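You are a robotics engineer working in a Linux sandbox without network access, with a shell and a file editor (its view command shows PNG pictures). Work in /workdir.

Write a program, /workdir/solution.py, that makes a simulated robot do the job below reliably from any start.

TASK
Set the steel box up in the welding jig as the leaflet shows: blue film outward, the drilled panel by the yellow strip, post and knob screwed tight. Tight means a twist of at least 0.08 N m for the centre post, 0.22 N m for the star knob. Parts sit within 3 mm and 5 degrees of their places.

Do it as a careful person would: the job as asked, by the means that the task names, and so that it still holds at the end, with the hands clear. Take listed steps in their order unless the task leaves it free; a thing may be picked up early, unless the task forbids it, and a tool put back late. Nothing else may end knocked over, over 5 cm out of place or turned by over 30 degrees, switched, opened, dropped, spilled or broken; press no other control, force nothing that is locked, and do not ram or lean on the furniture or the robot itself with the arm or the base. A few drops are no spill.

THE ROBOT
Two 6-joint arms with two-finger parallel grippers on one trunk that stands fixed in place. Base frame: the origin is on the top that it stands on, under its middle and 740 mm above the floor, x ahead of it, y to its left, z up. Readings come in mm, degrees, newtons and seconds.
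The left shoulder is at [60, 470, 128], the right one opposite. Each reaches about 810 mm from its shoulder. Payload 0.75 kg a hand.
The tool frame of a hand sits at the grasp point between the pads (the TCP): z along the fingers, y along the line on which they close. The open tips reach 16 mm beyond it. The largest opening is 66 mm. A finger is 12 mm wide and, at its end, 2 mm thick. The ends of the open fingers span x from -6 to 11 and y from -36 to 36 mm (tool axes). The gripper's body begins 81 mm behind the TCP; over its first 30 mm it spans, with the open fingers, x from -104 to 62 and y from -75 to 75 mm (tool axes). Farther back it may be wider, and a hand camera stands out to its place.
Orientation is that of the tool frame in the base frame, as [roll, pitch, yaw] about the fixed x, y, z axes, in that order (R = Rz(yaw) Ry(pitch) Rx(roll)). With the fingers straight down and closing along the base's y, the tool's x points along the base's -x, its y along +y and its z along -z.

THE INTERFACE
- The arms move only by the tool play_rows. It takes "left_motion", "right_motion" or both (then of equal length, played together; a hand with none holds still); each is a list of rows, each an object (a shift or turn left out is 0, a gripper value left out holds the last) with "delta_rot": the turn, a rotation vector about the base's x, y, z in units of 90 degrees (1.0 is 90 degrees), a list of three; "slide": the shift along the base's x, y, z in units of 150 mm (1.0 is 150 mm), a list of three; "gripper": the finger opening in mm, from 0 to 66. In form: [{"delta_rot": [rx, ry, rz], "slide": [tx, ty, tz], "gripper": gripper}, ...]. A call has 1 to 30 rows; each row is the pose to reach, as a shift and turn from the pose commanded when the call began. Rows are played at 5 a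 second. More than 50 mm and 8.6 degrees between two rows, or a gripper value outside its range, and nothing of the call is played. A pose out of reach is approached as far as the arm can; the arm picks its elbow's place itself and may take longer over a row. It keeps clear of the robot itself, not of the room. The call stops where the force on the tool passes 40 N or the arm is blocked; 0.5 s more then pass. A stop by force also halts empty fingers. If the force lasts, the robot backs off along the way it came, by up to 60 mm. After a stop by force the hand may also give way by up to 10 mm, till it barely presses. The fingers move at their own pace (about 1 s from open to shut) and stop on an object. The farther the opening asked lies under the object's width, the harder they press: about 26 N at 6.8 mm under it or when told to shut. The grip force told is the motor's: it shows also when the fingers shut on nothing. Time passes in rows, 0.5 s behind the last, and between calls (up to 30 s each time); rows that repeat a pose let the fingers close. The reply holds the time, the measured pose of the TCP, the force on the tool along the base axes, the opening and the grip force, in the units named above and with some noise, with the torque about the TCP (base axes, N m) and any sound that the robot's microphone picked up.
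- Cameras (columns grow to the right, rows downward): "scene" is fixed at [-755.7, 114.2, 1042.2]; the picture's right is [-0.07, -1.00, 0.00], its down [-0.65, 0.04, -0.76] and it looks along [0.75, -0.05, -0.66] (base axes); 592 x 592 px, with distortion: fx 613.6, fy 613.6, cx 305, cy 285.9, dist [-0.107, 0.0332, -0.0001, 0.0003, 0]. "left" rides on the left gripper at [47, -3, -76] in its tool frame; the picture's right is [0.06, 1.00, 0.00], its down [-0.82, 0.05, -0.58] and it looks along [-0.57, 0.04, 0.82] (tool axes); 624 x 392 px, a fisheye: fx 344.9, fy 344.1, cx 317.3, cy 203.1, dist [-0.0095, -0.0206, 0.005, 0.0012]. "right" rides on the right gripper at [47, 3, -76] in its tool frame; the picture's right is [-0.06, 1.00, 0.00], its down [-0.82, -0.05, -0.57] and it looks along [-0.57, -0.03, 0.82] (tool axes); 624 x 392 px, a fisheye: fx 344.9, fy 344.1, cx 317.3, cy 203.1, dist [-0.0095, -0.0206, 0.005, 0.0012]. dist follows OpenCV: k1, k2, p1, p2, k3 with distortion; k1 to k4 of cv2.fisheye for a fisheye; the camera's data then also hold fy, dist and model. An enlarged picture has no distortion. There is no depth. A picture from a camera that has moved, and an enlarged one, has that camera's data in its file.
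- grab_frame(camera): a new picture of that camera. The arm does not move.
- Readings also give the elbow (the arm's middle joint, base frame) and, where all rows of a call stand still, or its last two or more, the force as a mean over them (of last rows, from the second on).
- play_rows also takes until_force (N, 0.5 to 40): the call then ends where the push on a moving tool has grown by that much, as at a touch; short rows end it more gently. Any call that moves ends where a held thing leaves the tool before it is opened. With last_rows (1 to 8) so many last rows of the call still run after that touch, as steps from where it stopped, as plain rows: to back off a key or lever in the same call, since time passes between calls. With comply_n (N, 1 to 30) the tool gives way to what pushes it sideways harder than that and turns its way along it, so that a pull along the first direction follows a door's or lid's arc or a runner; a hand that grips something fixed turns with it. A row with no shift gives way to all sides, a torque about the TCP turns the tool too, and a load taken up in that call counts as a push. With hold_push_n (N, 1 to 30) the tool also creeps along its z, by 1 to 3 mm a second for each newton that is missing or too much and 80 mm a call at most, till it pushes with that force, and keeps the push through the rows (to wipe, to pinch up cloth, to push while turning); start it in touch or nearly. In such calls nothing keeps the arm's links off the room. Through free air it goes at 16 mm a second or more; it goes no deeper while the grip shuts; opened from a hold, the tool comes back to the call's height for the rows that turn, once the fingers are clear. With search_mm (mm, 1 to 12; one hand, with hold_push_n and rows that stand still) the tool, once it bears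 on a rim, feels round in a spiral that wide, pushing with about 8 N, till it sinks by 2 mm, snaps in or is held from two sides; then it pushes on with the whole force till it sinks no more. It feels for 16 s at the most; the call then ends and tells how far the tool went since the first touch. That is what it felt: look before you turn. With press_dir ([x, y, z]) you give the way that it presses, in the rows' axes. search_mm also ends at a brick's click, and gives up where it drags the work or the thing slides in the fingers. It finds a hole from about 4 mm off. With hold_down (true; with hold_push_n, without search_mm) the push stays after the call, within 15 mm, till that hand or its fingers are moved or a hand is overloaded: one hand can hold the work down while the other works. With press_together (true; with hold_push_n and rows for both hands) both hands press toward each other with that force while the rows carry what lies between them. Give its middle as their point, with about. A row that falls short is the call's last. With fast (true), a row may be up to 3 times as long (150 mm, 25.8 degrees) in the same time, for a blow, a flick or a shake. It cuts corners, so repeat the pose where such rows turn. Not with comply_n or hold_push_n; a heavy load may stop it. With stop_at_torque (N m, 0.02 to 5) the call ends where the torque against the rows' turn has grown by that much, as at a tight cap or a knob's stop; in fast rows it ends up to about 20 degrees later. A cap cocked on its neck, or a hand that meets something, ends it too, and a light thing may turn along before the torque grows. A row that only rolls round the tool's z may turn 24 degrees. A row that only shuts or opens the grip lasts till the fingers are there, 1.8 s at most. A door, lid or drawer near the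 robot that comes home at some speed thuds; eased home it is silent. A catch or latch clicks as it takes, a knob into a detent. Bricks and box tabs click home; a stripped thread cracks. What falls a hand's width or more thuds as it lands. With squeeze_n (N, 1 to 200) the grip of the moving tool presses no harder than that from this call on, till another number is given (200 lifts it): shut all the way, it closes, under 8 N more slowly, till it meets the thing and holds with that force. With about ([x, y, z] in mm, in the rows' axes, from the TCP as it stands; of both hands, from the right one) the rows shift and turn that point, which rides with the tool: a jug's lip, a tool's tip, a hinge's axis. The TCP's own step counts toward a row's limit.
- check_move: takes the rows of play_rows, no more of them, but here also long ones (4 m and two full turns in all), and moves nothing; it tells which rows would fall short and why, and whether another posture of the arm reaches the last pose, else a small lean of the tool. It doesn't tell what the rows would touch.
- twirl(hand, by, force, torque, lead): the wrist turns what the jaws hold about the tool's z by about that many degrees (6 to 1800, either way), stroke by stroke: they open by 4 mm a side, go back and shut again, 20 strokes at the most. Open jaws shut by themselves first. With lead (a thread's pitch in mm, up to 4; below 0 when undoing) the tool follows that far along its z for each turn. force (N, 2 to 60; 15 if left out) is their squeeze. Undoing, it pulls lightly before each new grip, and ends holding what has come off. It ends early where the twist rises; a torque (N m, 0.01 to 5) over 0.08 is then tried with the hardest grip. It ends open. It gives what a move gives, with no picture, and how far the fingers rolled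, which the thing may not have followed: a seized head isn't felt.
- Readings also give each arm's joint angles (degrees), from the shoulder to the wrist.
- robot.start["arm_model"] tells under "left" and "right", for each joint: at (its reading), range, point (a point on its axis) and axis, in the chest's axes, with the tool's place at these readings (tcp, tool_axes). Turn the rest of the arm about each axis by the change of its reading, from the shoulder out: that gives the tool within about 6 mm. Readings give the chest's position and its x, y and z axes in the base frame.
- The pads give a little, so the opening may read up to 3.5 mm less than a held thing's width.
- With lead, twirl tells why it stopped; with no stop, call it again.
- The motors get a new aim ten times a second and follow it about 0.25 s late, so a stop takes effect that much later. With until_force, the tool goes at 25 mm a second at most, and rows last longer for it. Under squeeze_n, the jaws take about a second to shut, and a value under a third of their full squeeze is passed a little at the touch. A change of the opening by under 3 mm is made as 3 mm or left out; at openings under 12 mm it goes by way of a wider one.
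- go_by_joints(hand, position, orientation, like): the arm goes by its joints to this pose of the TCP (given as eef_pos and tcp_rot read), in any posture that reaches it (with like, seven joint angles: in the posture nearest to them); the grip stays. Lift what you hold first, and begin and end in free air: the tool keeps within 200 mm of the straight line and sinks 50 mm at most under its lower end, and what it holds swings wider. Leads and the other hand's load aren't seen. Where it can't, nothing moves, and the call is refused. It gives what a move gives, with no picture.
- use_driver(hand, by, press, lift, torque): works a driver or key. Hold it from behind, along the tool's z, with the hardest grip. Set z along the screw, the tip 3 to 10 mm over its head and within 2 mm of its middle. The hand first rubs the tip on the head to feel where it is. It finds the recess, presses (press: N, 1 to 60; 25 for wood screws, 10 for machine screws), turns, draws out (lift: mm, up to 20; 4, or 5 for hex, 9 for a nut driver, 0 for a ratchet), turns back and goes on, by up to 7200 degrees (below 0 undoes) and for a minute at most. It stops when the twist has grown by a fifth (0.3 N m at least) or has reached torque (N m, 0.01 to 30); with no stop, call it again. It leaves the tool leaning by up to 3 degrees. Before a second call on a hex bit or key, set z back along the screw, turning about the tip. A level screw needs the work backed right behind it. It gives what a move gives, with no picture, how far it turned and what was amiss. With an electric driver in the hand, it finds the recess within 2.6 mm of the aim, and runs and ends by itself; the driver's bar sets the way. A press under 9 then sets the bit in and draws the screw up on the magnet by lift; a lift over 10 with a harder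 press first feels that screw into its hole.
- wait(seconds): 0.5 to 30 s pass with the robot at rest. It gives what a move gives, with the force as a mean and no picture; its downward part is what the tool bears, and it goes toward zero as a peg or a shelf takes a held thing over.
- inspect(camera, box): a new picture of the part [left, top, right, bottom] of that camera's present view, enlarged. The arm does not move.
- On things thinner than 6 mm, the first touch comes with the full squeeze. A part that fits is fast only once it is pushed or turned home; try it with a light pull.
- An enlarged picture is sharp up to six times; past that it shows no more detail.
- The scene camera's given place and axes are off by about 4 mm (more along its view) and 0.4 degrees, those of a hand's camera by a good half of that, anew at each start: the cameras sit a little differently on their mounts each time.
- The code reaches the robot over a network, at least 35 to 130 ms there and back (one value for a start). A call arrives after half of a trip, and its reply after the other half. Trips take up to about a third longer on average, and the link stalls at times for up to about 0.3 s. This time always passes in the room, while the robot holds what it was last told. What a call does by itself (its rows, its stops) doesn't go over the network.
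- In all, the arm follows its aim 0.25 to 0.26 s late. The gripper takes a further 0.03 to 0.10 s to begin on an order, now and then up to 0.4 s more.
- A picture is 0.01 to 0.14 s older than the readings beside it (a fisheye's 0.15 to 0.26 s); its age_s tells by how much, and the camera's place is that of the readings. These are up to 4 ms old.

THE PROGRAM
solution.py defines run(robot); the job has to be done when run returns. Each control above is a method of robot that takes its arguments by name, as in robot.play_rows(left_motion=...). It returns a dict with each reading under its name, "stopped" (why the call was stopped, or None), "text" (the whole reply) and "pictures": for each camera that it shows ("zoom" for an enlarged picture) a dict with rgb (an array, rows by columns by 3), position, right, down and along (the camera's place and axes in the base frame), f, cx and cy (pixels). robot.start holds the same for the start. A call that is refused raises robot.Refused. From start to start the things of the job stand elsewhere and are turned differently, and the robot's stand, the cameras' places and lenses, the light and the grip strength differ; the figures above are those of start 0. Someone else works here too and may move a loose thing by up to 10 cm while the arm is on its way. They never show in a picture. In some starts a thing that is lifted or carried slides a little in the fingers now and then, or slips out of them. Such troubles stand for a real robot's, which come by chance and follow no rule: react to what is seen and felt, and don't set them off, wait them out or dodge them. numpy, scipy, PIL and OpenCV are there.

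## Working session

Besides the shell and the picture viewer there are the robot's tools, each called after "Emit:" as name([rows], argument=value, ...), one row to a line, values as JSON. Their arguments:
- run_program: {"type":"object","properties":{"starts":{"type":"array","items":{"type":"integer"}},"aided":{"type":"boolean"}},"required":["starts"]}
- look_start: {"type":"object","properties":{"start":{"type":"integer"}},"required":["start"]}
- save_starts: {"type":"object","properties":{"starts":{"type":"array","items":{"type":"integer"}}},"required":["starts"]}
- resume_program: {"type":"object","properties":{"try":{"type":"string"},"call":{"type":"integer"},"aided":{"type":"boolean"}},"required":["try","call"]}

Start 0 reads:
t: 0.0
left_eef_pos: [307.6, 321.9, 300.6]
left_tcp_rot: [179.5, -1.0, -180.0]
left_force: [-0.2, 0.4, 0.5]
left_moment: [0.02, -0.02, 0.05]
left_opening: 66.0
left_grip_force: 0.1
left_joint angles: [30.8, -11.2, 0.0, 88.5, 0.1, 103.9, 30.8]
left_elbow: [60.0, 470.0, 434.0]
right_eef_pos: [394.9, -469.3, 201.8]
right_tcp_rot: [-179.9, -1.1, -179.6]
right_force: [0.8, 0.8, -0.4]
right_moment: [-0.03, 0.01, 0.02]
right_opening: 66.0
right_grip_force: 0.0
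right_joint angles: [0.2, -3.7, 0.0, 99.3, -0.1, 85.5, -0.3]
right_elbow: [100.0, -470.0, 431.1]
chest position: [-0.1, 0.0, 128.0]
chest axes: [[1.0, 0.0, 0.0], [0.0, 1.0, 0.0], [0.0, 0.0, 1.0]]
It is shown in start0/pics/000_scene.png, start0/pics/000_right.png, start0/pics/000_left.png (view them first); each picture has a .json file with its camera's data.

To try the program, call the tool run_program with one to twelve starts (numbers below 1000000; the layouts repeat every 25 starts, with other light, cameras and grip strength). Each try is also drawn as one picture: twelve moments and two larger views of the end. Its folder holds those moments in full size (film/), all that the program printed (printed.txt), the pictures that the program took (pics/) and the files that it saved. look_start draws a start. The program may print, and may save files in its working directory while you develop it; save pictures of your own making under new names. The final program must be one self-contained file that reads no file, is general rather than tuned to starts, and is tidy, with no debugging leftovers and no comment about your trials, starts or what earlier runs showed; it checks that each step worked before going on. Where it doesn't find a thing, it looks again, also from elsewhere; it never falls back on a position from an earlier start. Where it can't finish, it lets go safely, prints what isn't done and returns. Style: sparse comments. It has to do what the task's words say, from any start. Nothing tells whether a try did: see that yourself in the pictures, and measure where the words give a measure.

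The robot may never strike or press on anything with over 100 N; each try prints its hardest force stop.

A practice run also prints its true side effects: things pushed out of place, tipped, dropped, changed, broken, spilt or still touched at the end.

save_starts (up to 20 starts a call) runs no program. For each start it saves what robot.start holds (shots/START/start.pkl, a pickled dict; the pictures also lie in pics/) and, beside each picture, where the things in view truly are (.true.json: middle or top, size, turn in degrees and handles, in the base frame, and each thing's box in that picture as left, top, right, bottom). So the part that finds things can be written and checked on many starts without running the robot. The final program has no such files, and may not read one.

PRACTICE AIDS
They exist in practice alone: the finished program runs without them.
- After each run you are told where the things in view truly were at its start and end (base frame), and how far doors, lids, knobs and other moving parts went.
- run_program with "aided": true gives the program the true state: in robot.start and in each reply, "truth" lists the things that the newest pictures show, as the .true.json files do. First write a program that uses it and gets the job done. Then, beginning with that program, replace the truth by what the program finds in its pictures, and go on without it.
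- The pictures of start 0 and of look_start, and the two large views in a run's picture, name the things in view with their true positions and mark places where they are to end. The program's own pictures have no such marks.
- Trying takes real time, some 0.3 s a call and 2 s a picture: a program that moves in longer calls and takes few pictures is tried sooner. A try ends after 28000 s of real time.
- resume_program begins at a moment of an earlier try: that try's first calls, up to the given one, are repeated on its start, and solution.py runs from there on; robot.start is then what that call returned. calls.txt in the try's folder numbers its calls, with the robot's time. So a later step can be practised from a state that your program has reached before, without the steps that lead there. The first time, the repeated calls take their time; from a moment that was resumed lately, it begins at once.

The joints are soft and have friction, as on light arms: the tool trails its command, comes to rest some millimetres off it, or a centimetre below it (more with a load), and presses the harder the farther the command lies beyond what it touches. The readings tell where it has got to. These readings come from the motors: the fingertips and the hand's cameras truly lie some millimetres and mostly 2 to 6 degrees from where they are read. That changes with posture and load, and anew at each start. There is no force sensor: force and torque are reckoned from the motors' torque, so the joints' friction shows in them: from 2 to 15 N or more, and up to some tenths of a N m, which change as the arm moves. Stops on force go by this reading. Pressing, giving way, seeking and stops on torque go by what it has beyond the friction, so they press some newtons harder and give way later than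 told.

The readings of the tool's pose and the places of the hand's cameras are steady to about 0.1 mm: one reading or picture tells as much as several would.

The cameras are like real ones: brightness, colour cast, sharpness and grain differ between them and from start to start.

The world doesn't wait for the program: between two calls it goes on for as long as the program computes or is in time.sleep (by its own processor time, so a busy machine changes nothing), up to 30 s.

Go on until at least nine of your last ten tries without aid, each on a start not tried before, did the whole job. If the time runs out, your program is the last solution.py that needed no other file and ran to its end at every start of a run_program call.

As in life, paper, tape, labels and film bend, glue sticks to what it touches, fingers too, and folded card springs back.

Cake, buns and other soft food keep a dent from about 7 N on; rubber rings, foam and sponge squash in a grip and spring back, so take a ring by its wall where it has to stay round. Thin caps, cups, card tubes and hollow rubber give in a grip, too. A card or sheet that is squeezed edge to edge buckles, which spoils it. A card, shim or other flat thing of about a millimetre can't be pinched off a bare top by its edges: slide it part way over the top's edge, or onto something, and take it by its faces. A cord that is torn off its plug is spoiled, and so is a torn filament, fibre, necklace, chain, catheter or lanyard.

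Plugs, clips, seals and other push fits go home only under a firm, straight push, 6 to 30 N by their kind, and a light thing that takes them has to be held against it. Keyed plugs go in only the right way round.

```bash
cd /workdir; ls -laR . | head -60; cat start0/pics/*.json; nproc; free -g; python3 -V
```

```text
.:
total 16
drwxr-xr-x  4 agent agent 4096 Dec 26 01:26 .
drwxr-xr-x 22 root  root  4096 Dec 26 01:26 ..
drwxr-xr-x  2 agent agent 4096 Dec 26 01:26 pics
drwxr-xr-x  3 agent agent 4096 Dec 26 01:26 start0

./pics:
total 8
drwxr-xr-x 2 agent agent 4096 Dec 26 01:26 .
drwxr-xr-x 4 agent agent 4096 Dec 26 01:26 ..

./start0:
total 12
drwxr-xr-x 3 agent agent 4096 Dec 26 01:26 .
drwxr-xr-x 4 agent agent 4096 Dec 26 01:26 ..
drwxr-xr-x 2 agent agent 4096 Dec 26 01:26 pics

./start0/pics:
total 1112
drwxr-xr-x 2 agent agent   4096 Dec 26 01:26 .
drwxr-xr-x 3 agent agent   4096 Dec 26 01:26 ..
-rw-r--r-- 1 agent agent    270 Jan  1  1970 000_left.json
-rw-r--r-- 1 agent agent 343228 Jan  1  1970 000_left.png
-rw-r--r-- 1 agent agent    273 Jan  1  1970 000_right.json
-rw-r--r-- 1 agent agent 275489 Jan  1  1970 000_right.png
-rw-r--r-- 1 agent agent    276 Jan  1  1970 000_scene.json
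-rw-r--r-- 1 agent agent 491733 Jan  1  1970 000_scene.png
{"position": [262.5, 317.5, 376.9], "right": [-0.0584, 0.9982, 0.0105], "down": [0.8267, 0.0424, 0.561], "along": [0.5595, 0.0414, -0.8278], "f": 344.9, "cx": 317.3, "cy": 203.1, "fy": 344.1, "dist": [-0.0095, -0.0206, 0.005, 0.0012], "model": "fisheye", "age_s": 0.244}{"position": [350.0, -466.7, 278.5], "right": [0.0533, 0.9985, -0.0028], "down": [0.8285, -0.0427, 0.5582], "along": [0.5574, -0.032, -0.8297], "f": 344.9, "cx": 317.3, "cy": 203.1, "fy": 344.1, "dist": [-0.0095, -0.0206, 0.005, 0.0012], "model": "fisheye", "age_s": 0.218}{"position": [-755.7, 114.2, 1042.2], "right": [-0.0668, -0.9978, 0.0], "down": [-0.6538, 0.0437, -0.7554], "along": [0.7537, -0.0504, -0.6553], "f": 613.6, "cx": 305.0, "cy": 285.9, "fy": 613.6, "dist": [-0.107, 0.0332, -0.0001, 0.0003, 0], "model": "radial", "age_s": 0.048}2
               total        used        free      shared  buff/cache   available
Mem:               3           0           3           0           0           3
Swap:              0           0           0
Python 3.13.15
```

View /workdir/start0/pics/000_scene.png

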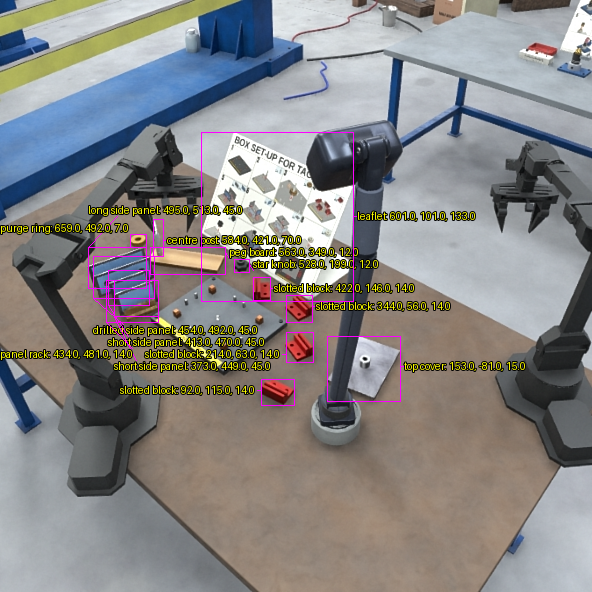

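View /workdir/start0/pics/000_right.png

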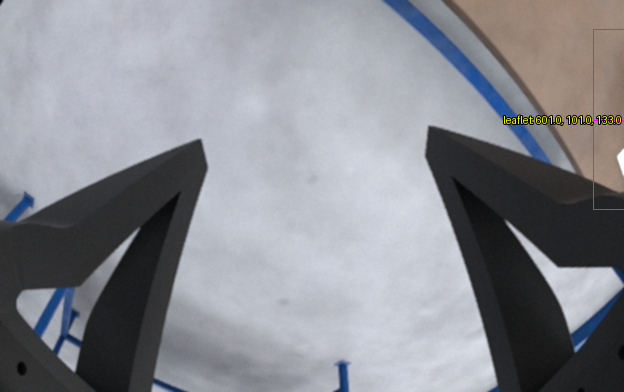

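View /workdir/start0/pics/000_left.png

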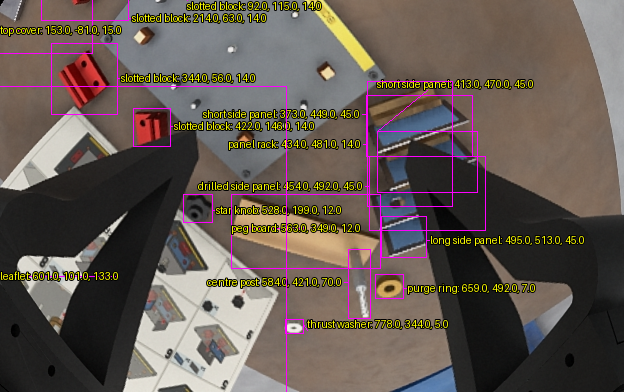

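Emit:
save_starts(starts=[0,1,2,3,4,5,6,7,8,9,10,11,12,13,14,15,16,17,18,19])

```text
shots/0: start.pkl, pics/000_scene.true.json, pics/000_right.true.json, pics/000_left.true.json
shots/1: start.pkl, pics/000_scene.true.json, pics/000_right.true.json, pics/000_left.true.json
shots/2: start.pkl, pics/000_scene.true.json, pics/000_right.true.json, pics/000_left.true.json
shots/3: start.pkl, pics/000_scene.true.json, pics/000_right.true.json, pics/000_left.true.json
shots/4: start.pkl, pics/000_scene.true.json, pics/000_right.true.json, pics/000_left.true.json
shots/5: start.pkl, pics/000_scene.true.json, pics/000_right.true.json, pics/000_left.true.json
shots/6: start.pkl, pics/000_scene.true.json, pics/000_right.true.json, pics/000_left.true.json
shots/7: start.pkl, pics/000_scene.true.json, pics/000_right.true.json, pics/000_left.true.json
shots/8: start.pkl, pics/000_scene.true.json, pics/000_right.true.json, pics/000_left.true.json
shots/9: start.pkl, pics/000_scene.true.json, pics/000_right.true.json, pics/000_left.true.json
shots/10: start.pkl, pics/000_scene.true.json, pics/000_right.true.json, pics/000_left.true.json
shots/11: start.pkl, pics/000_scene.true.json, pics/000_right.true.json, pics/000_left.true.json
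shots/12: start.pkl, pics/000_scene.true.json, pics/000_right.true.json, pics/000_left.true.json
shots/13: start.pkl, pics/000_scene.true.json, pics/000_right.true.json, pics/000_left.true.json
shots/14: start.pkl, pics/000_scene.true.json, pics/000_right.true.json, pics/000_left.true.json
shots/15: start.pkl, pics/000_scene.true.json, pics/000_right.true.json, pics/000_left.true.json
shots/16: start.pkl, pics/000_scene.true.json, pics/000_right.true.json, pics/000_left.true.json
shots/17: start.pkl, pics/000_scene.true.json, pics/000_right.true.json, pics/000_left.true.json
shots/18: start.pkl, pics/000_scene.true.json, pics/000_right.true.json, pics/000_left.true.json
shots/19: start.pkl, pics/000_scene.true.json, pics/000_right.true.json, pics/000_left.true.json
```

```bash
cd /workdir; cat > solution.py <<'E'
import numpy as np
def run(robot):
    print({k:(v if k not in('pictures','text') else None) for k,v in robot.start.items()})
    print(robot.start.get('text'))
    print([m for m in dir(robot)])
    for b in ([195,125,365,305],[200,130,290,220],[270,140,360,230],[195,190,285,280],[265,210,355,300],[140,265,300,385],[80,225,180,325],[240,260,410,420]):
        r=robot.inspect(camera='scene',box=b)
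        p=r['pictures']['zoom']; print(p['rgb'].shape,{k:v for k,v in p.items() if k!='rgb'})
    print(r['text'])
E
```

```text
(no output)
```

Emit:
run_program(starts=[0], aided=true)

```text
start 0: the program ran to its end; ended at 0 s after 8 calls; force stops 0; side effects: none; picture: runs/002_start0/film.png
truly, at the start (base frame, mm): slotted block middle [422.0, 146.0, 14.0], turned -1.0 degrees; drilled side panel middle [454.0, 492.0, 45.0], turned -62.0 degrees; slotted block middle [344.0, 56.0, 14.0], turned -148.0 degrees; short side panel middle [413.0, 470.0, 45.0], turned -62.0 degrees; slotted block middle [92.0, 115.0, 14.0], turned 55.0 degrees; long side panel middle [495.0, 513.0, 45.0], turned -62.0 degrees; slotted block middle [214.0, 63.0, 14.0], turned -154.0 degrees; short side panel middle [373.0, 449.0, 45.0], turned -62.0 degrees; purge ring middle [659.0, 492.0, 7.0], turned 42.0 degrees; top cover middle [153.0, -81.0, 15.0], turned -31.0 degrees; thrust washer middle [778.0, 344.0, 5.0], turned 162.0 degrees; centre post middle [584.0, 421.0, 70.0], turned -106.0 degrees; star knob middle [528.0, 199.0, 12.0], turned 160.0 degrees; panel rack middle [434.0, 481.0, 14.0], turned -152.0 degrees; peg board middle [563.0, 349.0, 12.0], turned -106.0 degrees; leaflet middle [601.0, 101.0, 133.0], turned -137.0 degrees
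truly, at the end (base frame, mm): slotted block middle [422.0, 146.0, 14.0], turned -1.0 degrees; drilled side panel middle [454.0, 492.0, 45.0], turned -62.0 degrees; slotted block middle [344.0, 56.0, 14.0], turned -148.0 degrees; short side panel middle [413.0, 470.0, 45.0], turned -62.0 degrees; slotted block middle [92.0, 115.0, 14.0], turned 55.0 degrees; long side panel middle [495.0, 513.0, 45.0], turned -62.0 degrees; slotted block middle [214.0, 63.0, 14.0], turned -154.0 degrees; short side panel middle [373.0, 449.0, 45.0], turned -62.0 degrees; purge ring middle [659.0, 492.0, 7.0], turned 42.0 degrees; top cover middle [153.0, -81.0, 15.0], turned -31.0 degrees; thrust washer middle [778.0, 344.0, 5.0], turned 162.0 degrees; centre post middle [584.0, 421.0, 70.0], turned -106.0 degrees; star knob middle [528.0, 199.0, 12.0], turned 160.0 degrees; panel rack middle [434.0, 481.0, 14.0], turned -152.0 degrees; peg board middle [563.0, 349.0, 12.0], turned -106.0 degrees; leaflet middle [601.0, 101.0, 133.0], turned -137.0 degrees
0]]
['Refused', '__class__', '__delattr__', '__dict__', '__dir__', '__doc__', '__eq__', '__firstlineno__', '__format__', '__ge__', '__getattr__', '__getattribute__', '__getstate__', '__gt__', '__hash__', '__init__', '__init_subclass__', '__le__', '__lt__', '__module__', '__ne__', '__new__', '__reduce__', '__reduce_ex__', '__repr__', '__setattr__', '__sizeof__', '__static_attributes__', '__str__', '__subclasshook__', '__weakref__', '_answer', '_n', 'start']
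(592, 592, 3) {'position': array([-755.7,  114.2, 1042.2]), 'right': array([-0.0668, -0.9978,  0.    ]), 'down': array([-0.6538,  0.0437, -0.7554]), 'along': array([ 0.7537, -0.0504, -0.6553]), 'f': 1997.4, 'cx': 378.5, 'cy': 529.4, 'age_s': 0.042}
(592, 592, 3) {'position': array([-755.7,  114.2, 1042.2]), 'right': array([-0.0668, -0.9978,  0.    ]), 'down': array([-0.6538,  0.0437, -0.7554]), 'along': array([ 0.7537, -0.0504, -0.6553]), 'f': 3971.6, 'cx': 687.7, 'cy': 1019.1, 'age_s': 0.025}
(592, 592, 3) {'position': array([-755.7,  114.2, 1042.2]), 'right': array([-0.0668, -0.9978,  0.    ]), 'down': array([-0.6538,  0.0437, -0.7554]), 'along': array([ 0.7537, -0.0504, -0.6553]), 'f': 3994.8, 'cx': 230.5, 'cy': 956.2, 'age_s': 0.042}
(592, 592, 3) {'position': array([-755.7,  114.2, 1042.2]), 'right': array([-0.0668, -0.9978,  0.    ]), 'down': array([-0.6538,  0.0437, -0.7554]), 'along': array([ 0.7537, -0.0504, -0.6553]), 'f': 4006.4, 'cx': 722.5, 'cy': 630.2, 'age_s': 0.036}
(592, 592, 3) {'position': array([-755.7,  114.2, 1042.2]), 'right': array([-0.0668, -0.9978,  0.    ]), 'down': array([-0.6538,  0.0437, -0.7554]), 'along': array([ 0.7537, -0.0504, -0.6553]), 'f': 4026.0, 'cx': 262.9, 'cy': 499.1, 'age_s': 0.019}
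(592, 592, 3) {'position': array([-755.7,  114.2, 1042.2]), 'right': array([-0.0668, -0.9978,  0.    ]), 'down': array([-0.6538,  0.0437, -0.7554]), 'along': array([ 0.7537, -0.0504, -0.6553]), 'f': 2245.4, 'cx': 610.2, 'cy': 151.1, 'age_s': 0.036}
(592, 592, 3) {'position': array([-755.7,  114.2, 1042.2]), 'right': array([-0.0668, -0.9978,  0.    ]), 'down': array([-0.6538,  0.0437, -0.7554]), 'along': array([ 0.7537, -0.0504, -0.6553]), 'f': 3526.6, 'cx': 1313.6, 'cy': 359.4, 'age_s': 0.03}
(592, 592, 3) {'position': array([-755.7,  114.2, 1042.2]), 'right': array([-0.0668, -0.9978,  0.    ]), 'down': array([-0.6538,  0.0437, -0.7554]), 'along': array([ 0.7537, -0.0504, -0.6553]), 'f': 2120.7, 'cx': 226.2, 'cy': 107.3, 'age_s': 0.047}
3.46 times; it has an f, cx and cy of its own
```

```bash
cd /workdir; ls -R runs shots/0; cat runs/002_start0/printed.txt | head -c 9000; cat shots/0/pics/000_scene.true.json
```

```text
runs:
002_start0

runs/002_start0:
calls.txt
film
film.png
pics
printed.txt
solution.py

runs/002_start0/film:
00_0s.png
01_0s.png
02_0s.png
03_0s.png
04_0s.png
05_0s.png
06_0s.png
07_0s.png
08_0s.png
09_0s.png
10_0s.png
11_0s.png

runs/002_start0/pics:
000_left.json
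000_left.png
000_right.json
000_right.png
000_scene.json
000_scene.png
001_zoom.json
001_zoom.png
002_zoom.json
002_zoom.png
003_zoom.json
003_zoom.png
004_zoom.json
004_zoom.png
005_zoom.json
005_zoom.png
006_zoom.json
006_zoom.png
007_zoom.json
007_zoom.png
008_zoom.json
008_zoom.png

shots/0:
pics
start.pkl

shots/0/pics:
000_left.json
000_left.png
000_left.true.json
000_right.json
000_right.png
000_right.true.json
000_scene.json
000_scene.png
000_scene.true.json
{'stopped': None, 'text': None, 't': 0.0, 'left_eef_pos': [307.6, 321.9, 300.6], 'left_tcp_rot': [179.5, -1.0, -180.0], 'left_force': [-0.2, 0.4, 0.5], 'left_moment': [0.02, -0.02, 0.05], 'left_opening': 66.0, 'left_grip_force': 0.1, 'left_joint angles': [30.8, -11.2, 0.0, 88.5, 0.1, 103.9, 30.8], 'left_elbow': [60.0, 470.0, 434.0], 'right_eef_pos': [394.9, -469.3, 201.8], 'right_tcp_rot': [-179.9, -1.1, -179.6], 'right_force': [0.8, 0.8, -0.4], 'right_moment': [-0.03, 0.01, 0.02], 'right_opening': 66.0, 'right_grip_force': 0.0, 'right_joint angles': [0.2, -3.7, 0.0, 99.3, -0.1, 85.5, -0.3], 'right_elbow': [100.0, -470.0, 431.1], 'chest position': [-0.1, 0.0, 128.0], 'chest axes': [[1.0, 0.0, 0.0], [0.0, 1.0, 0.0], [0.0, 0.0, 1.0]], 'truth': [{'name': 'slotted block', 'centre': [422.0, 146.0, 14.0], 'size': [56.0, 41.0, 28.0], 'yaw': -1.0, 'tilt': 0, 'foot_top_z': [0.0, 28.0]}, {'name': 'drilled side panel', 'centre': [454.0, 492.0, 45.0], 'size': [150.0, 2.0, 70.0], 'yaw': -62.0, 'tilt': 0, 'foot_top_z': [10.0, 80.0]}, {'name': 'slotted block', 'centre': [344.0, 56.0, 14.0], 'size': [56.0, 41.0, 28.0], 'yaw': -148.0, 'tilt': 0, 'foot_top_z': [0.0, 28.0]}, {'name': 'short side panel', 'centre': [413.0, 470.0, 45.0], 'size': [100.0, 2.0, 70.0], 'yaw': -62.0, 'tilt': 0, 'foot_top_z': [10.0, 80.0]}, {'name': 'slotted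 block', 'centre': [92.0, 115.0, 14.0], 'size': [56.0, 41.0, 28.0], 'yaw': 55.0, 'tilt': 0, 'foot_top_z': [0.0, 28.0]}, {'name': 'long side panel', 'centre': [495.0, 513.0, 45.0], 'size': [150.0, 2.0, 70.0], 'yaw': -62.0, 'tilt': 0, 'foot_top_z': [10.0, 80.0]}, {'name': 'slotted block', 'centre': [214.0, 63.0, 14.0], 'size': [56.0, 41.0, 28.0], 'yaw': -154.0, 'tilt': 0, 'foot_top_z': [0.0, 28.0]}, {'name': 'short side panel', 'centre': [373.0, 449.0, 45.0], 'size': [100.0, 2.0, 70.0], 'yaw': -62.0, 'tilt': 0, 'foot_top_z': [10.0, 80.0]}, {'name': 'purge ring', 'centre': [659.0, 492.0, 7.0], 'size': [42.0, 42.0, 14.0], 'yaw': 42.0, 'tilt': 0, 'foot_top_z': [0.0, 14.0]}, {'name': 'top cover', 'centre': [153.0, -81.0, 15.0], 'size': [154.0, 111.0, 30.0], 'yaw': -31.0, 'tilt': 0, 'foot_top_z': [0.0, 30.0]}, {'name': 'thrust washer', 'centre': [778.0, 344.0, 5.0], 'size': [30.0, 30.0, 10.0], 'yaw': 162.0, 'tilt': 0, 'foot_top_z': [0.0, 10.0]}, {'name': 'centre post', 'centre': [584.0, 421.0, 70.0], 'size': [16.0, 16.0, 116.0], 'yaw': -106.0, 'tilt': 0, 'foot_top_z': [12.0, 129.0]}, {'name': 'star knob', 'centre': [528.0, 199.0, 12.0], 'size': [40.0, 36.0, 24.0], 'yaw': 160.0, 'tilt': 180, 'foot_top_z': [0.0, 24.0]}, {'name': 'panel rack', 'centre': [434.0, 481.0, 14.0], 'size': [180.0, 80.0, 28.0], 'yaw': -152.0, 'tilt': 0, 'foot_top_z': [0.0, 28.0]}, {'name': 'peg board', 'centre': [563.0, 349.0, 12.0], 'size': [200.0, 64.0, 23.0], 'yaw': -106.0, 'tilt': 0, 'foot_top_z': [0.0, 23.0]}, {'name': 'leaflet', 'centre': [601.0, 101.0, 133.0], 'size': [420.0, 193.0, 265.0], 'yaw': -137.0, 'tilt': 0, 'foot_top_z': [0.0, 265.0]}], 'pictures': None, 'arm_model': {'left': {'at': [30.84, -11.24, 0.0, 88.49, 0.05, 103.9, 30.82], 'range': [[-175.0, 175.0], [-104.0, 70.0], [0.0, 0.0], [2.0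, 178.0], [-175.0, 175.0], [-105.0, 126.0], [-175.0, 175.0]], 'point': [[60.0, 470.0, -48.0], [60.0, 470.0, 0.0], [60.0, 470.0, 0.0], [59.9, 470.0, 305.9], [227.4, 370.0, 350.0], [311.2, 320.0, 372.1], [309.3, 321.0, 267.4]], 'axis': [[0.0, 0.0, -1.0], [0.5126, 0.8586, 0.0], [0.0, 0.0, 0.0], [0.5126, 0.8586, 0.0], [-0.8374, 0.5, -0.2207], [0.5128, 0.8585, -0.0009], [0.0177, -0.0096, 0.9998]], 'slides': [False, False, False, False, False, False, False], 'tcp': [307.7, 321.9, 172.4], 'tool_axes': [[-0.9999, -0.0004, 0.0169], [-0.0002, 1.0, 0.0096], [-0.0169, 0.0096, -0.9998]]}, 'right': {'at': [0.21, -3.67, 0.0, 99.31, -0.08, 85.53, -0.27], 'range': [[-175.0, 175.0], [-104.0, 70.0], [0.0, 0.0], [2.0, 178.0], [-175.0, 175.0], [-105.0, 126.0], [-175.0, 175.0]], 'point': [[60.0, -470.0, -48.0], [60.0, -470.0, 0.0], [60.0, -470.0, 0.0], [100.2, -469.9, 303.2], [299.3, -469.1, 283.6], [398.8, -468.8, 273.7], [396.6, -468.9, 169.0]], 'axis': [[0.0, 0.0, 1.0], [-0.0036, 1.0, 0.0], [0.0, 0.0, 0.0], [-0.0036, 1.0, 0.0], [0.9951, 0.0036, -0.0984], [-0.0037, 1.0, -0.0014], [-0.0205, -0.0015, -0.9998]], 'slides': [False, False, False, False, False, False, False], 'tcp': [394.8, -469.1, 74.0], 'tool_axes': [[-0.9998, -0.0077, 0.0197], [-0.0077, 1.0, -0.0013], [-0.0197, -0.0014, -0.9998]]}}}
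t: 0.0
left_eef_pos: [307.6, 321.9, 300.6]
left_tcp_rot: [179.5, -1.0, -180.0]
left_force: [-0.2, 0.4, 0.5]
left_moment: [0.02, -0.02, 0.05]
left_opening: 66.0
left_grip_force: 0.1
left_joint angles: [30.8, -11.2, 0.0, 88.5, 0.1, 103.9, 30.8]
left_elbow: [60.0, 470.0, 434.0]
right_eef_pos: [394.9, -469.3, 201.8]
right_tcp_rot: [-179.9, -1.1, -179.6]
right_force: [0.8, 0.8, -0.4]
right_moment: [-0.03, 0.01, 0.02]
right_opening: 66.0
right_grip_force: 0.0
right_joint angles: [0.2, -3.7, 0.0, 99.3, -0.1, 85.5, -0.3]
right_elbow: [100.0, -470.0, 431.1]
chest position: [-0.1, 0.0, 128.0]
chest axes: [[1.0, 0.0, 0.0], [0.0, 1.0, 0.0], [0.0, 0.0, 1.0]]
['Refused', '__class__', '__delattr__', '__dict__', '__dir__', '__doc__', '__eq__', '__firstlineno__', '__format__', '__ge__', '__getattr__', '__getattribute__', '__getstate__', '__gt__', '__hash__', '__init__', '__init_subclass__', '__le__', '__lt__', '__module__', '__ne__', '__new__', '__reduce__', '__reduce_ex__', '__repr__', '__setattr__', '__sizeof__', '__static_attributes__', '__str__', '__subclasshook__', '__weakref__', '_answer', '_n', 'start']
(592, 592, 3) {'position': array([-755.7,  114.2, 1042.2]), 'right': array([-0.0668, -0.9978,  0.    ]), 'down': array([-0.6538,  0.0437, -0.7554]), 'along': array([ 0.7537, -0.0504, -0.6553]), 'f': 1997.4, 'cx': 378.5, 'cy': 529.4, 'age_s': 0.042}
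(592, 592, 3) {'position': array([-755.7,  114.2, 1042.2]), 'right': array([-0.0668, -0.9978,  0.    ]), 'down': array([-0.6538,  0.0437, -0.7554]), 'along': array([ 0.7537, -0.0504, -0.6553]), 'f': 3971.6, 'cx': 687.7, 'cy': 1019.1, 'age_s': 0.025}
(592, 592, 3) {'position': array([-755.7,  114.2, 1042.2]), 'right': array([-0.0668, -0.9978,  0.    ]), 'down': array([-0.6538,  0.0437, -0.7554]), 'along': array([ 0.7537, -0.0504, -0.6553]), 'f': 3994.8, 'cx': 230.5, 'cy': 956.2, 'age_s': 0.042}
(592, 592, 3) {'position': array([-755.7,  114.2, 1042.2]), 'right': array([-0.0668, -0.9978,  0.    ]), 'down': array([-0.6538,  0.0437, -0.7554]), 'along': array([ 0.7537, -0.0504, -0.6553]), 'f': 4006.4, 'cx': 722.5, 'cy': 630.2, 'age_s': 0.036}
(592, 592, 3) {'position': array([-755.7,  114.2, 1042.2]), 'right': array([-0.0668, -0.9978,  0.    ]), 'down': array([-0.6538,  0.0437, -0.7554]), 'along': array([ 0.7537, -0.0504, -0.6553]), 'f': 4026.0, 'cx': 262.9, 'cy': 499.1, 'age_s': 0.019}
(592, 592, 3) {'position': array([-755.7,  114.2, 1042.2]), 'right': array([-0.0668, -0.9978,  0.    ]), 'down': array([-0.6538,  0.0437, -0.7554]), 'along': array([ 0.7537, -0.0504, -0.6553]), 'f': 2245.4, 'cx': 610.2, 'cy': 151.1, 'age_s': 0.036}
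(592, 592, 3) {'position': array([-755.7,  114.2, 1042.2]), 'right': array([-0.0668, -0.9978,  0.    ]), 'down': array([-0.6538,  0.0437, -0.7554]), 'along': array([ 0.7537, -0.0504, -0.6553]), 'f': 3526.6, 'cx': 1313.6, 'cy': 359.4, 'age_s': 0.03}
(592, 592, 3) {'position': array([-755.7,  114.2, 1042.2]), 'right': array([-0.0668, -0.9978,  0.    ]), 'down': array([-0.6538,  0.0437, -0.7554]), 'along': array([ 0.7537, -0.0504, -0.6553]), 'f': 2120.7, 'cx': 226.2, 'cy': 107.3, 'age_s': 0.047}
3.46 times; it has an f, cx and cy of its own
{"time_s": 0.0, "things": [{"name": "slotted block", "centre": [422.0, 146.0, 14.0], "size": [56.0, 41.0, 28.0], "yaw": -1.0, "tilt": 0, "foot_top_z": [0.0, 28.0], "box": [253, 277, 270, 300]}, {"name": "drilled side panel", "centre": [454.0, 492.0, 45.0], "size": [150.0, 2.0, 70.0], "yaw": -62.0, "tilt": 0, "foot_top_z": [10.0, 80.0], "box": [93, 256, 154, 298]}, {"name": "slotted block", "centre": [344.0, 56.0, 14.0], "size": [56.0, 41.0, 28.0], "yaw": -148.0, "tilt": 0, "foot_top_z": [0.0, 28.0], "box": [286, 295, 312, 322]}, {"name": "short side panel", "centre": [413.0, 470.0, 45.0], "size": [100.0, 2.0, 70.0], "yaw": -62.0, "tilt": 0, "foot_top_z": [10.0, 80.0], "box": [108, 270, 149, 305]}, {"name": "slotted block", "centre": [92.0, 115.0, 14.0], "size": [56.0, 41.0, 28.0], "yaw": 55.0, "tilt": 0, "foot_top_z": [0.0, 28.0], "box": [261, 379, 294, 405]}, {"name": "long side panel", "centre": [495.0, 513.0, 45.0], "size": [150.0, 2.0, 70.0], "yaw": -62.0, "tilt": 0, "foot_top_z": [10.0, 80.0], "box": [88, 247, 146, 288]}, {"name": "slotted block", "centre": [214.0, 63.0, 14.0], "size": [56.0, 41.0, 28.0], "yaw": -154.0, "tilt": 0, "foot_top_z": [0.0, 28.0], "box": [286, 332, 313, 362]}, {"name": "short side panel", "centre": [373.0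, 449.0, 45.0], "size": [100.0, 2.0, 70.0], "yaw": -62.0, "tilt": 0, "foot_top_z": [10.0, 80.0], "box": [114, 280, 158, 316]}, {"name": "purge ring", "centre": [659.0, 492.0, 7.0], "size": [42.0, 42.0, 14.0], "yaw": 42.0, "tilt": 0, "foot_top_z": [0.0, 14.0], "box": [130, 234, 146, 247]}, {"name": "top cover", "centre": [153.0, -81.0, 15.0], "size": [154.0, 111.0, 30.0], "yaw": -31.0, "tilt": 0, "foot_top_z": [0.0, 30.0], "box": [327, 336, 400, 401]}, {"name": "thrust washer", "centre": [778.0, 344.0, 5.0], "size": [30.0, 30.0, 10.0], "yaw": 162.0, "tilt": 0, "foot_top_z": [0.0, 10.0]}, {"name": "centre post", "centre": [584.0, 421.0, 70.0], "size": [16.0, 16.0, 116.0], "yaw": -106.0, "tilt": 0, "foot_top_z": [12.0, 129.0], "box": [153, 219, 163, 256]}, {"name": "star knob", "centre": [528.0, 199.0, 12.0], "size": [40.0, 36.0, 24.0], "yaw": 160.0, "tilt": 180, "foot_top_z": [0.0, 24.0], "box": [234, 259, 249, 272]}, {"name": "panel rack", "centre": [434.0, 481.0, 14.0], "size": [180.0, 80.0, 28.0], "yaw": -152.0, "tilt": 0, "foot_top_z": [0.0, 28.0], "box": [106, 280, 158, 322]}, {"name": "peg board", "centre": [563.0, 349.0, 12.0], "size": [200.0, 64.0, 23.0], "yaw": -106.0, "tilt": 0, "foot_top_z": [0.0, 23.0], "box": [150, 247, 225, 274]}, {"name": "leaflet", "centre": [601.0, 101.0, 133.0], "size": [420.0, 193.0, 265.0], "yaw": -137.0, "tilt": 0, "foot_top_z": [0.0, 265.0], "box": [201, 132, 353, 301]}]}
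```

View /workdir/runs/002_start0/pics/001_zoom.png

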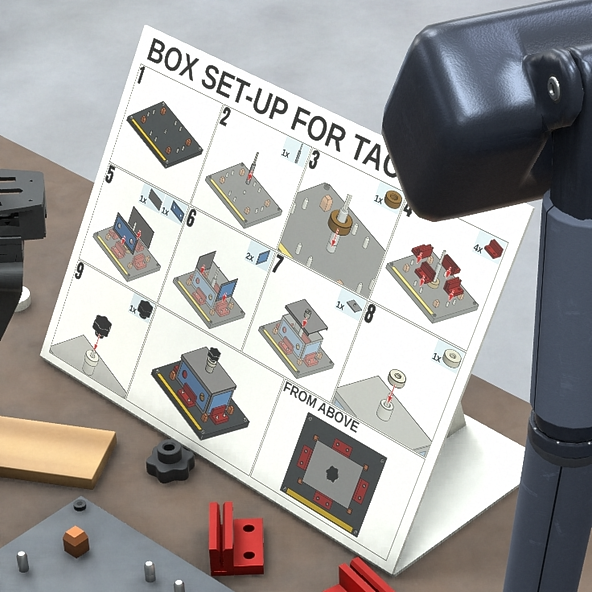

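View /workdir/runs/002_start0/pics/006_zoom.png

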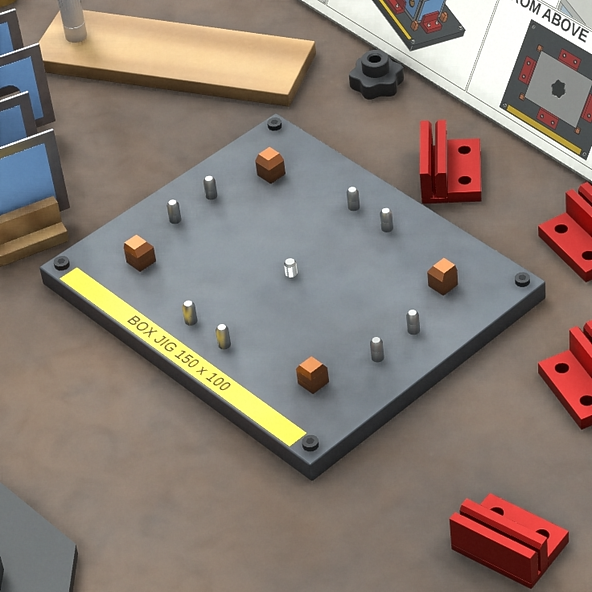

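View /workdir/runs/002_start0/pics/007_zoom.png

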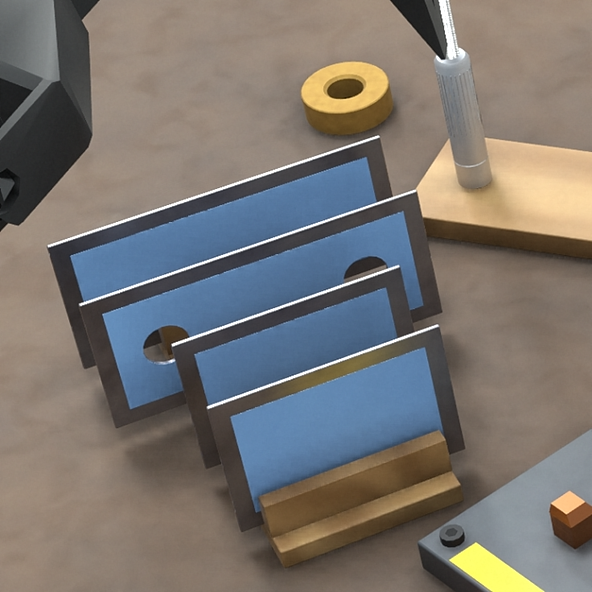

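View /workdir/runs/002_start0/film.png

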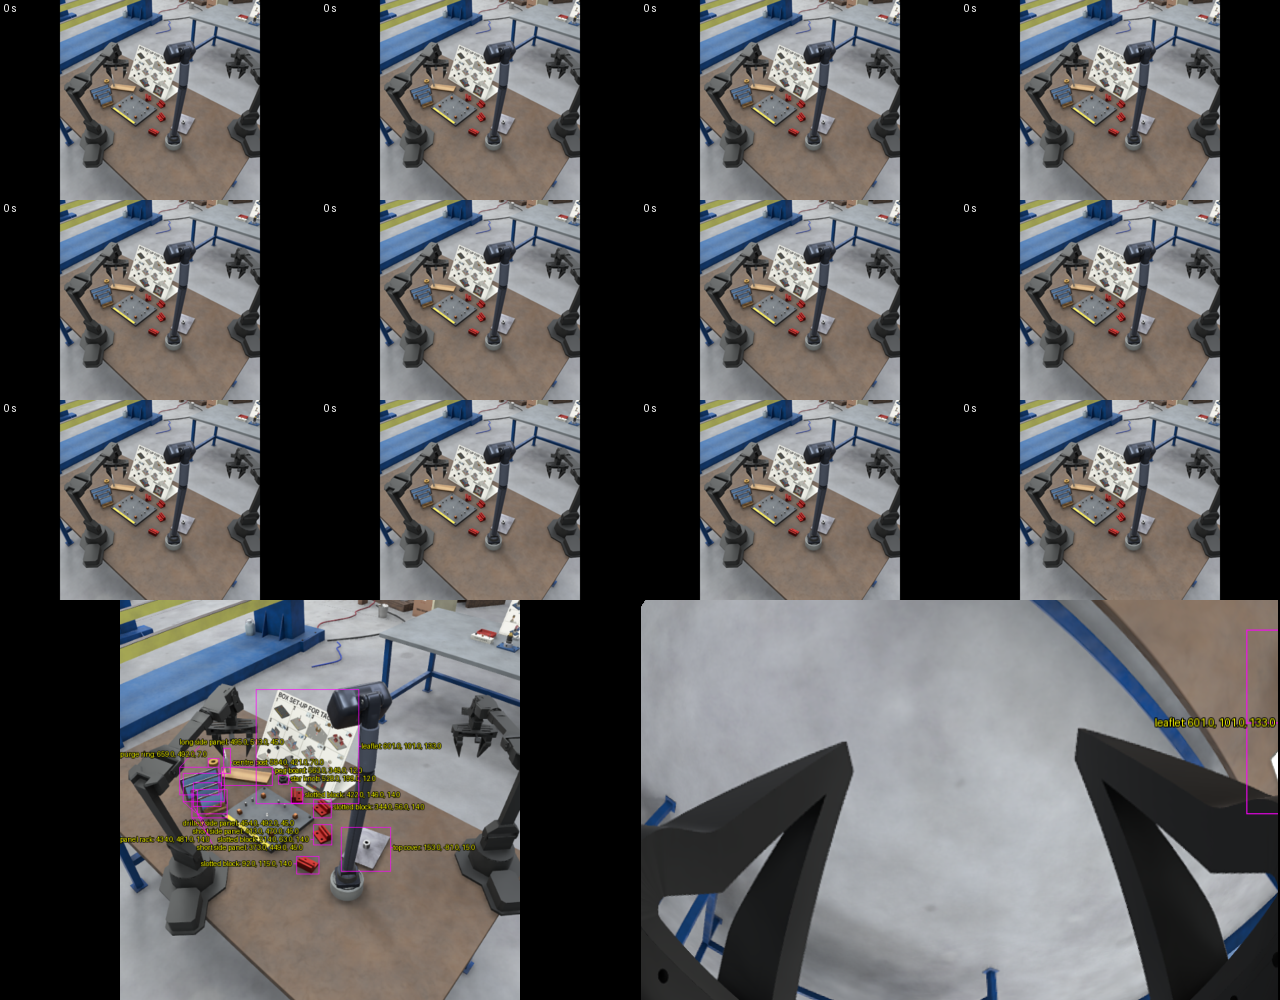

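```bash
cd /workdir; python3 -c "
from PIL import Image
for k in range(2):
    W=Image.new('RGB',(592*3,592*3))
    for i in range(9):
        W.paste(Image.open(f'shots/{k*9+i+1}/pics/000_scene.png'),(592*(i%3),592*(i//3)))
    W.save(f'pics/m{k}.png')
"
```

```text
(no output)
```

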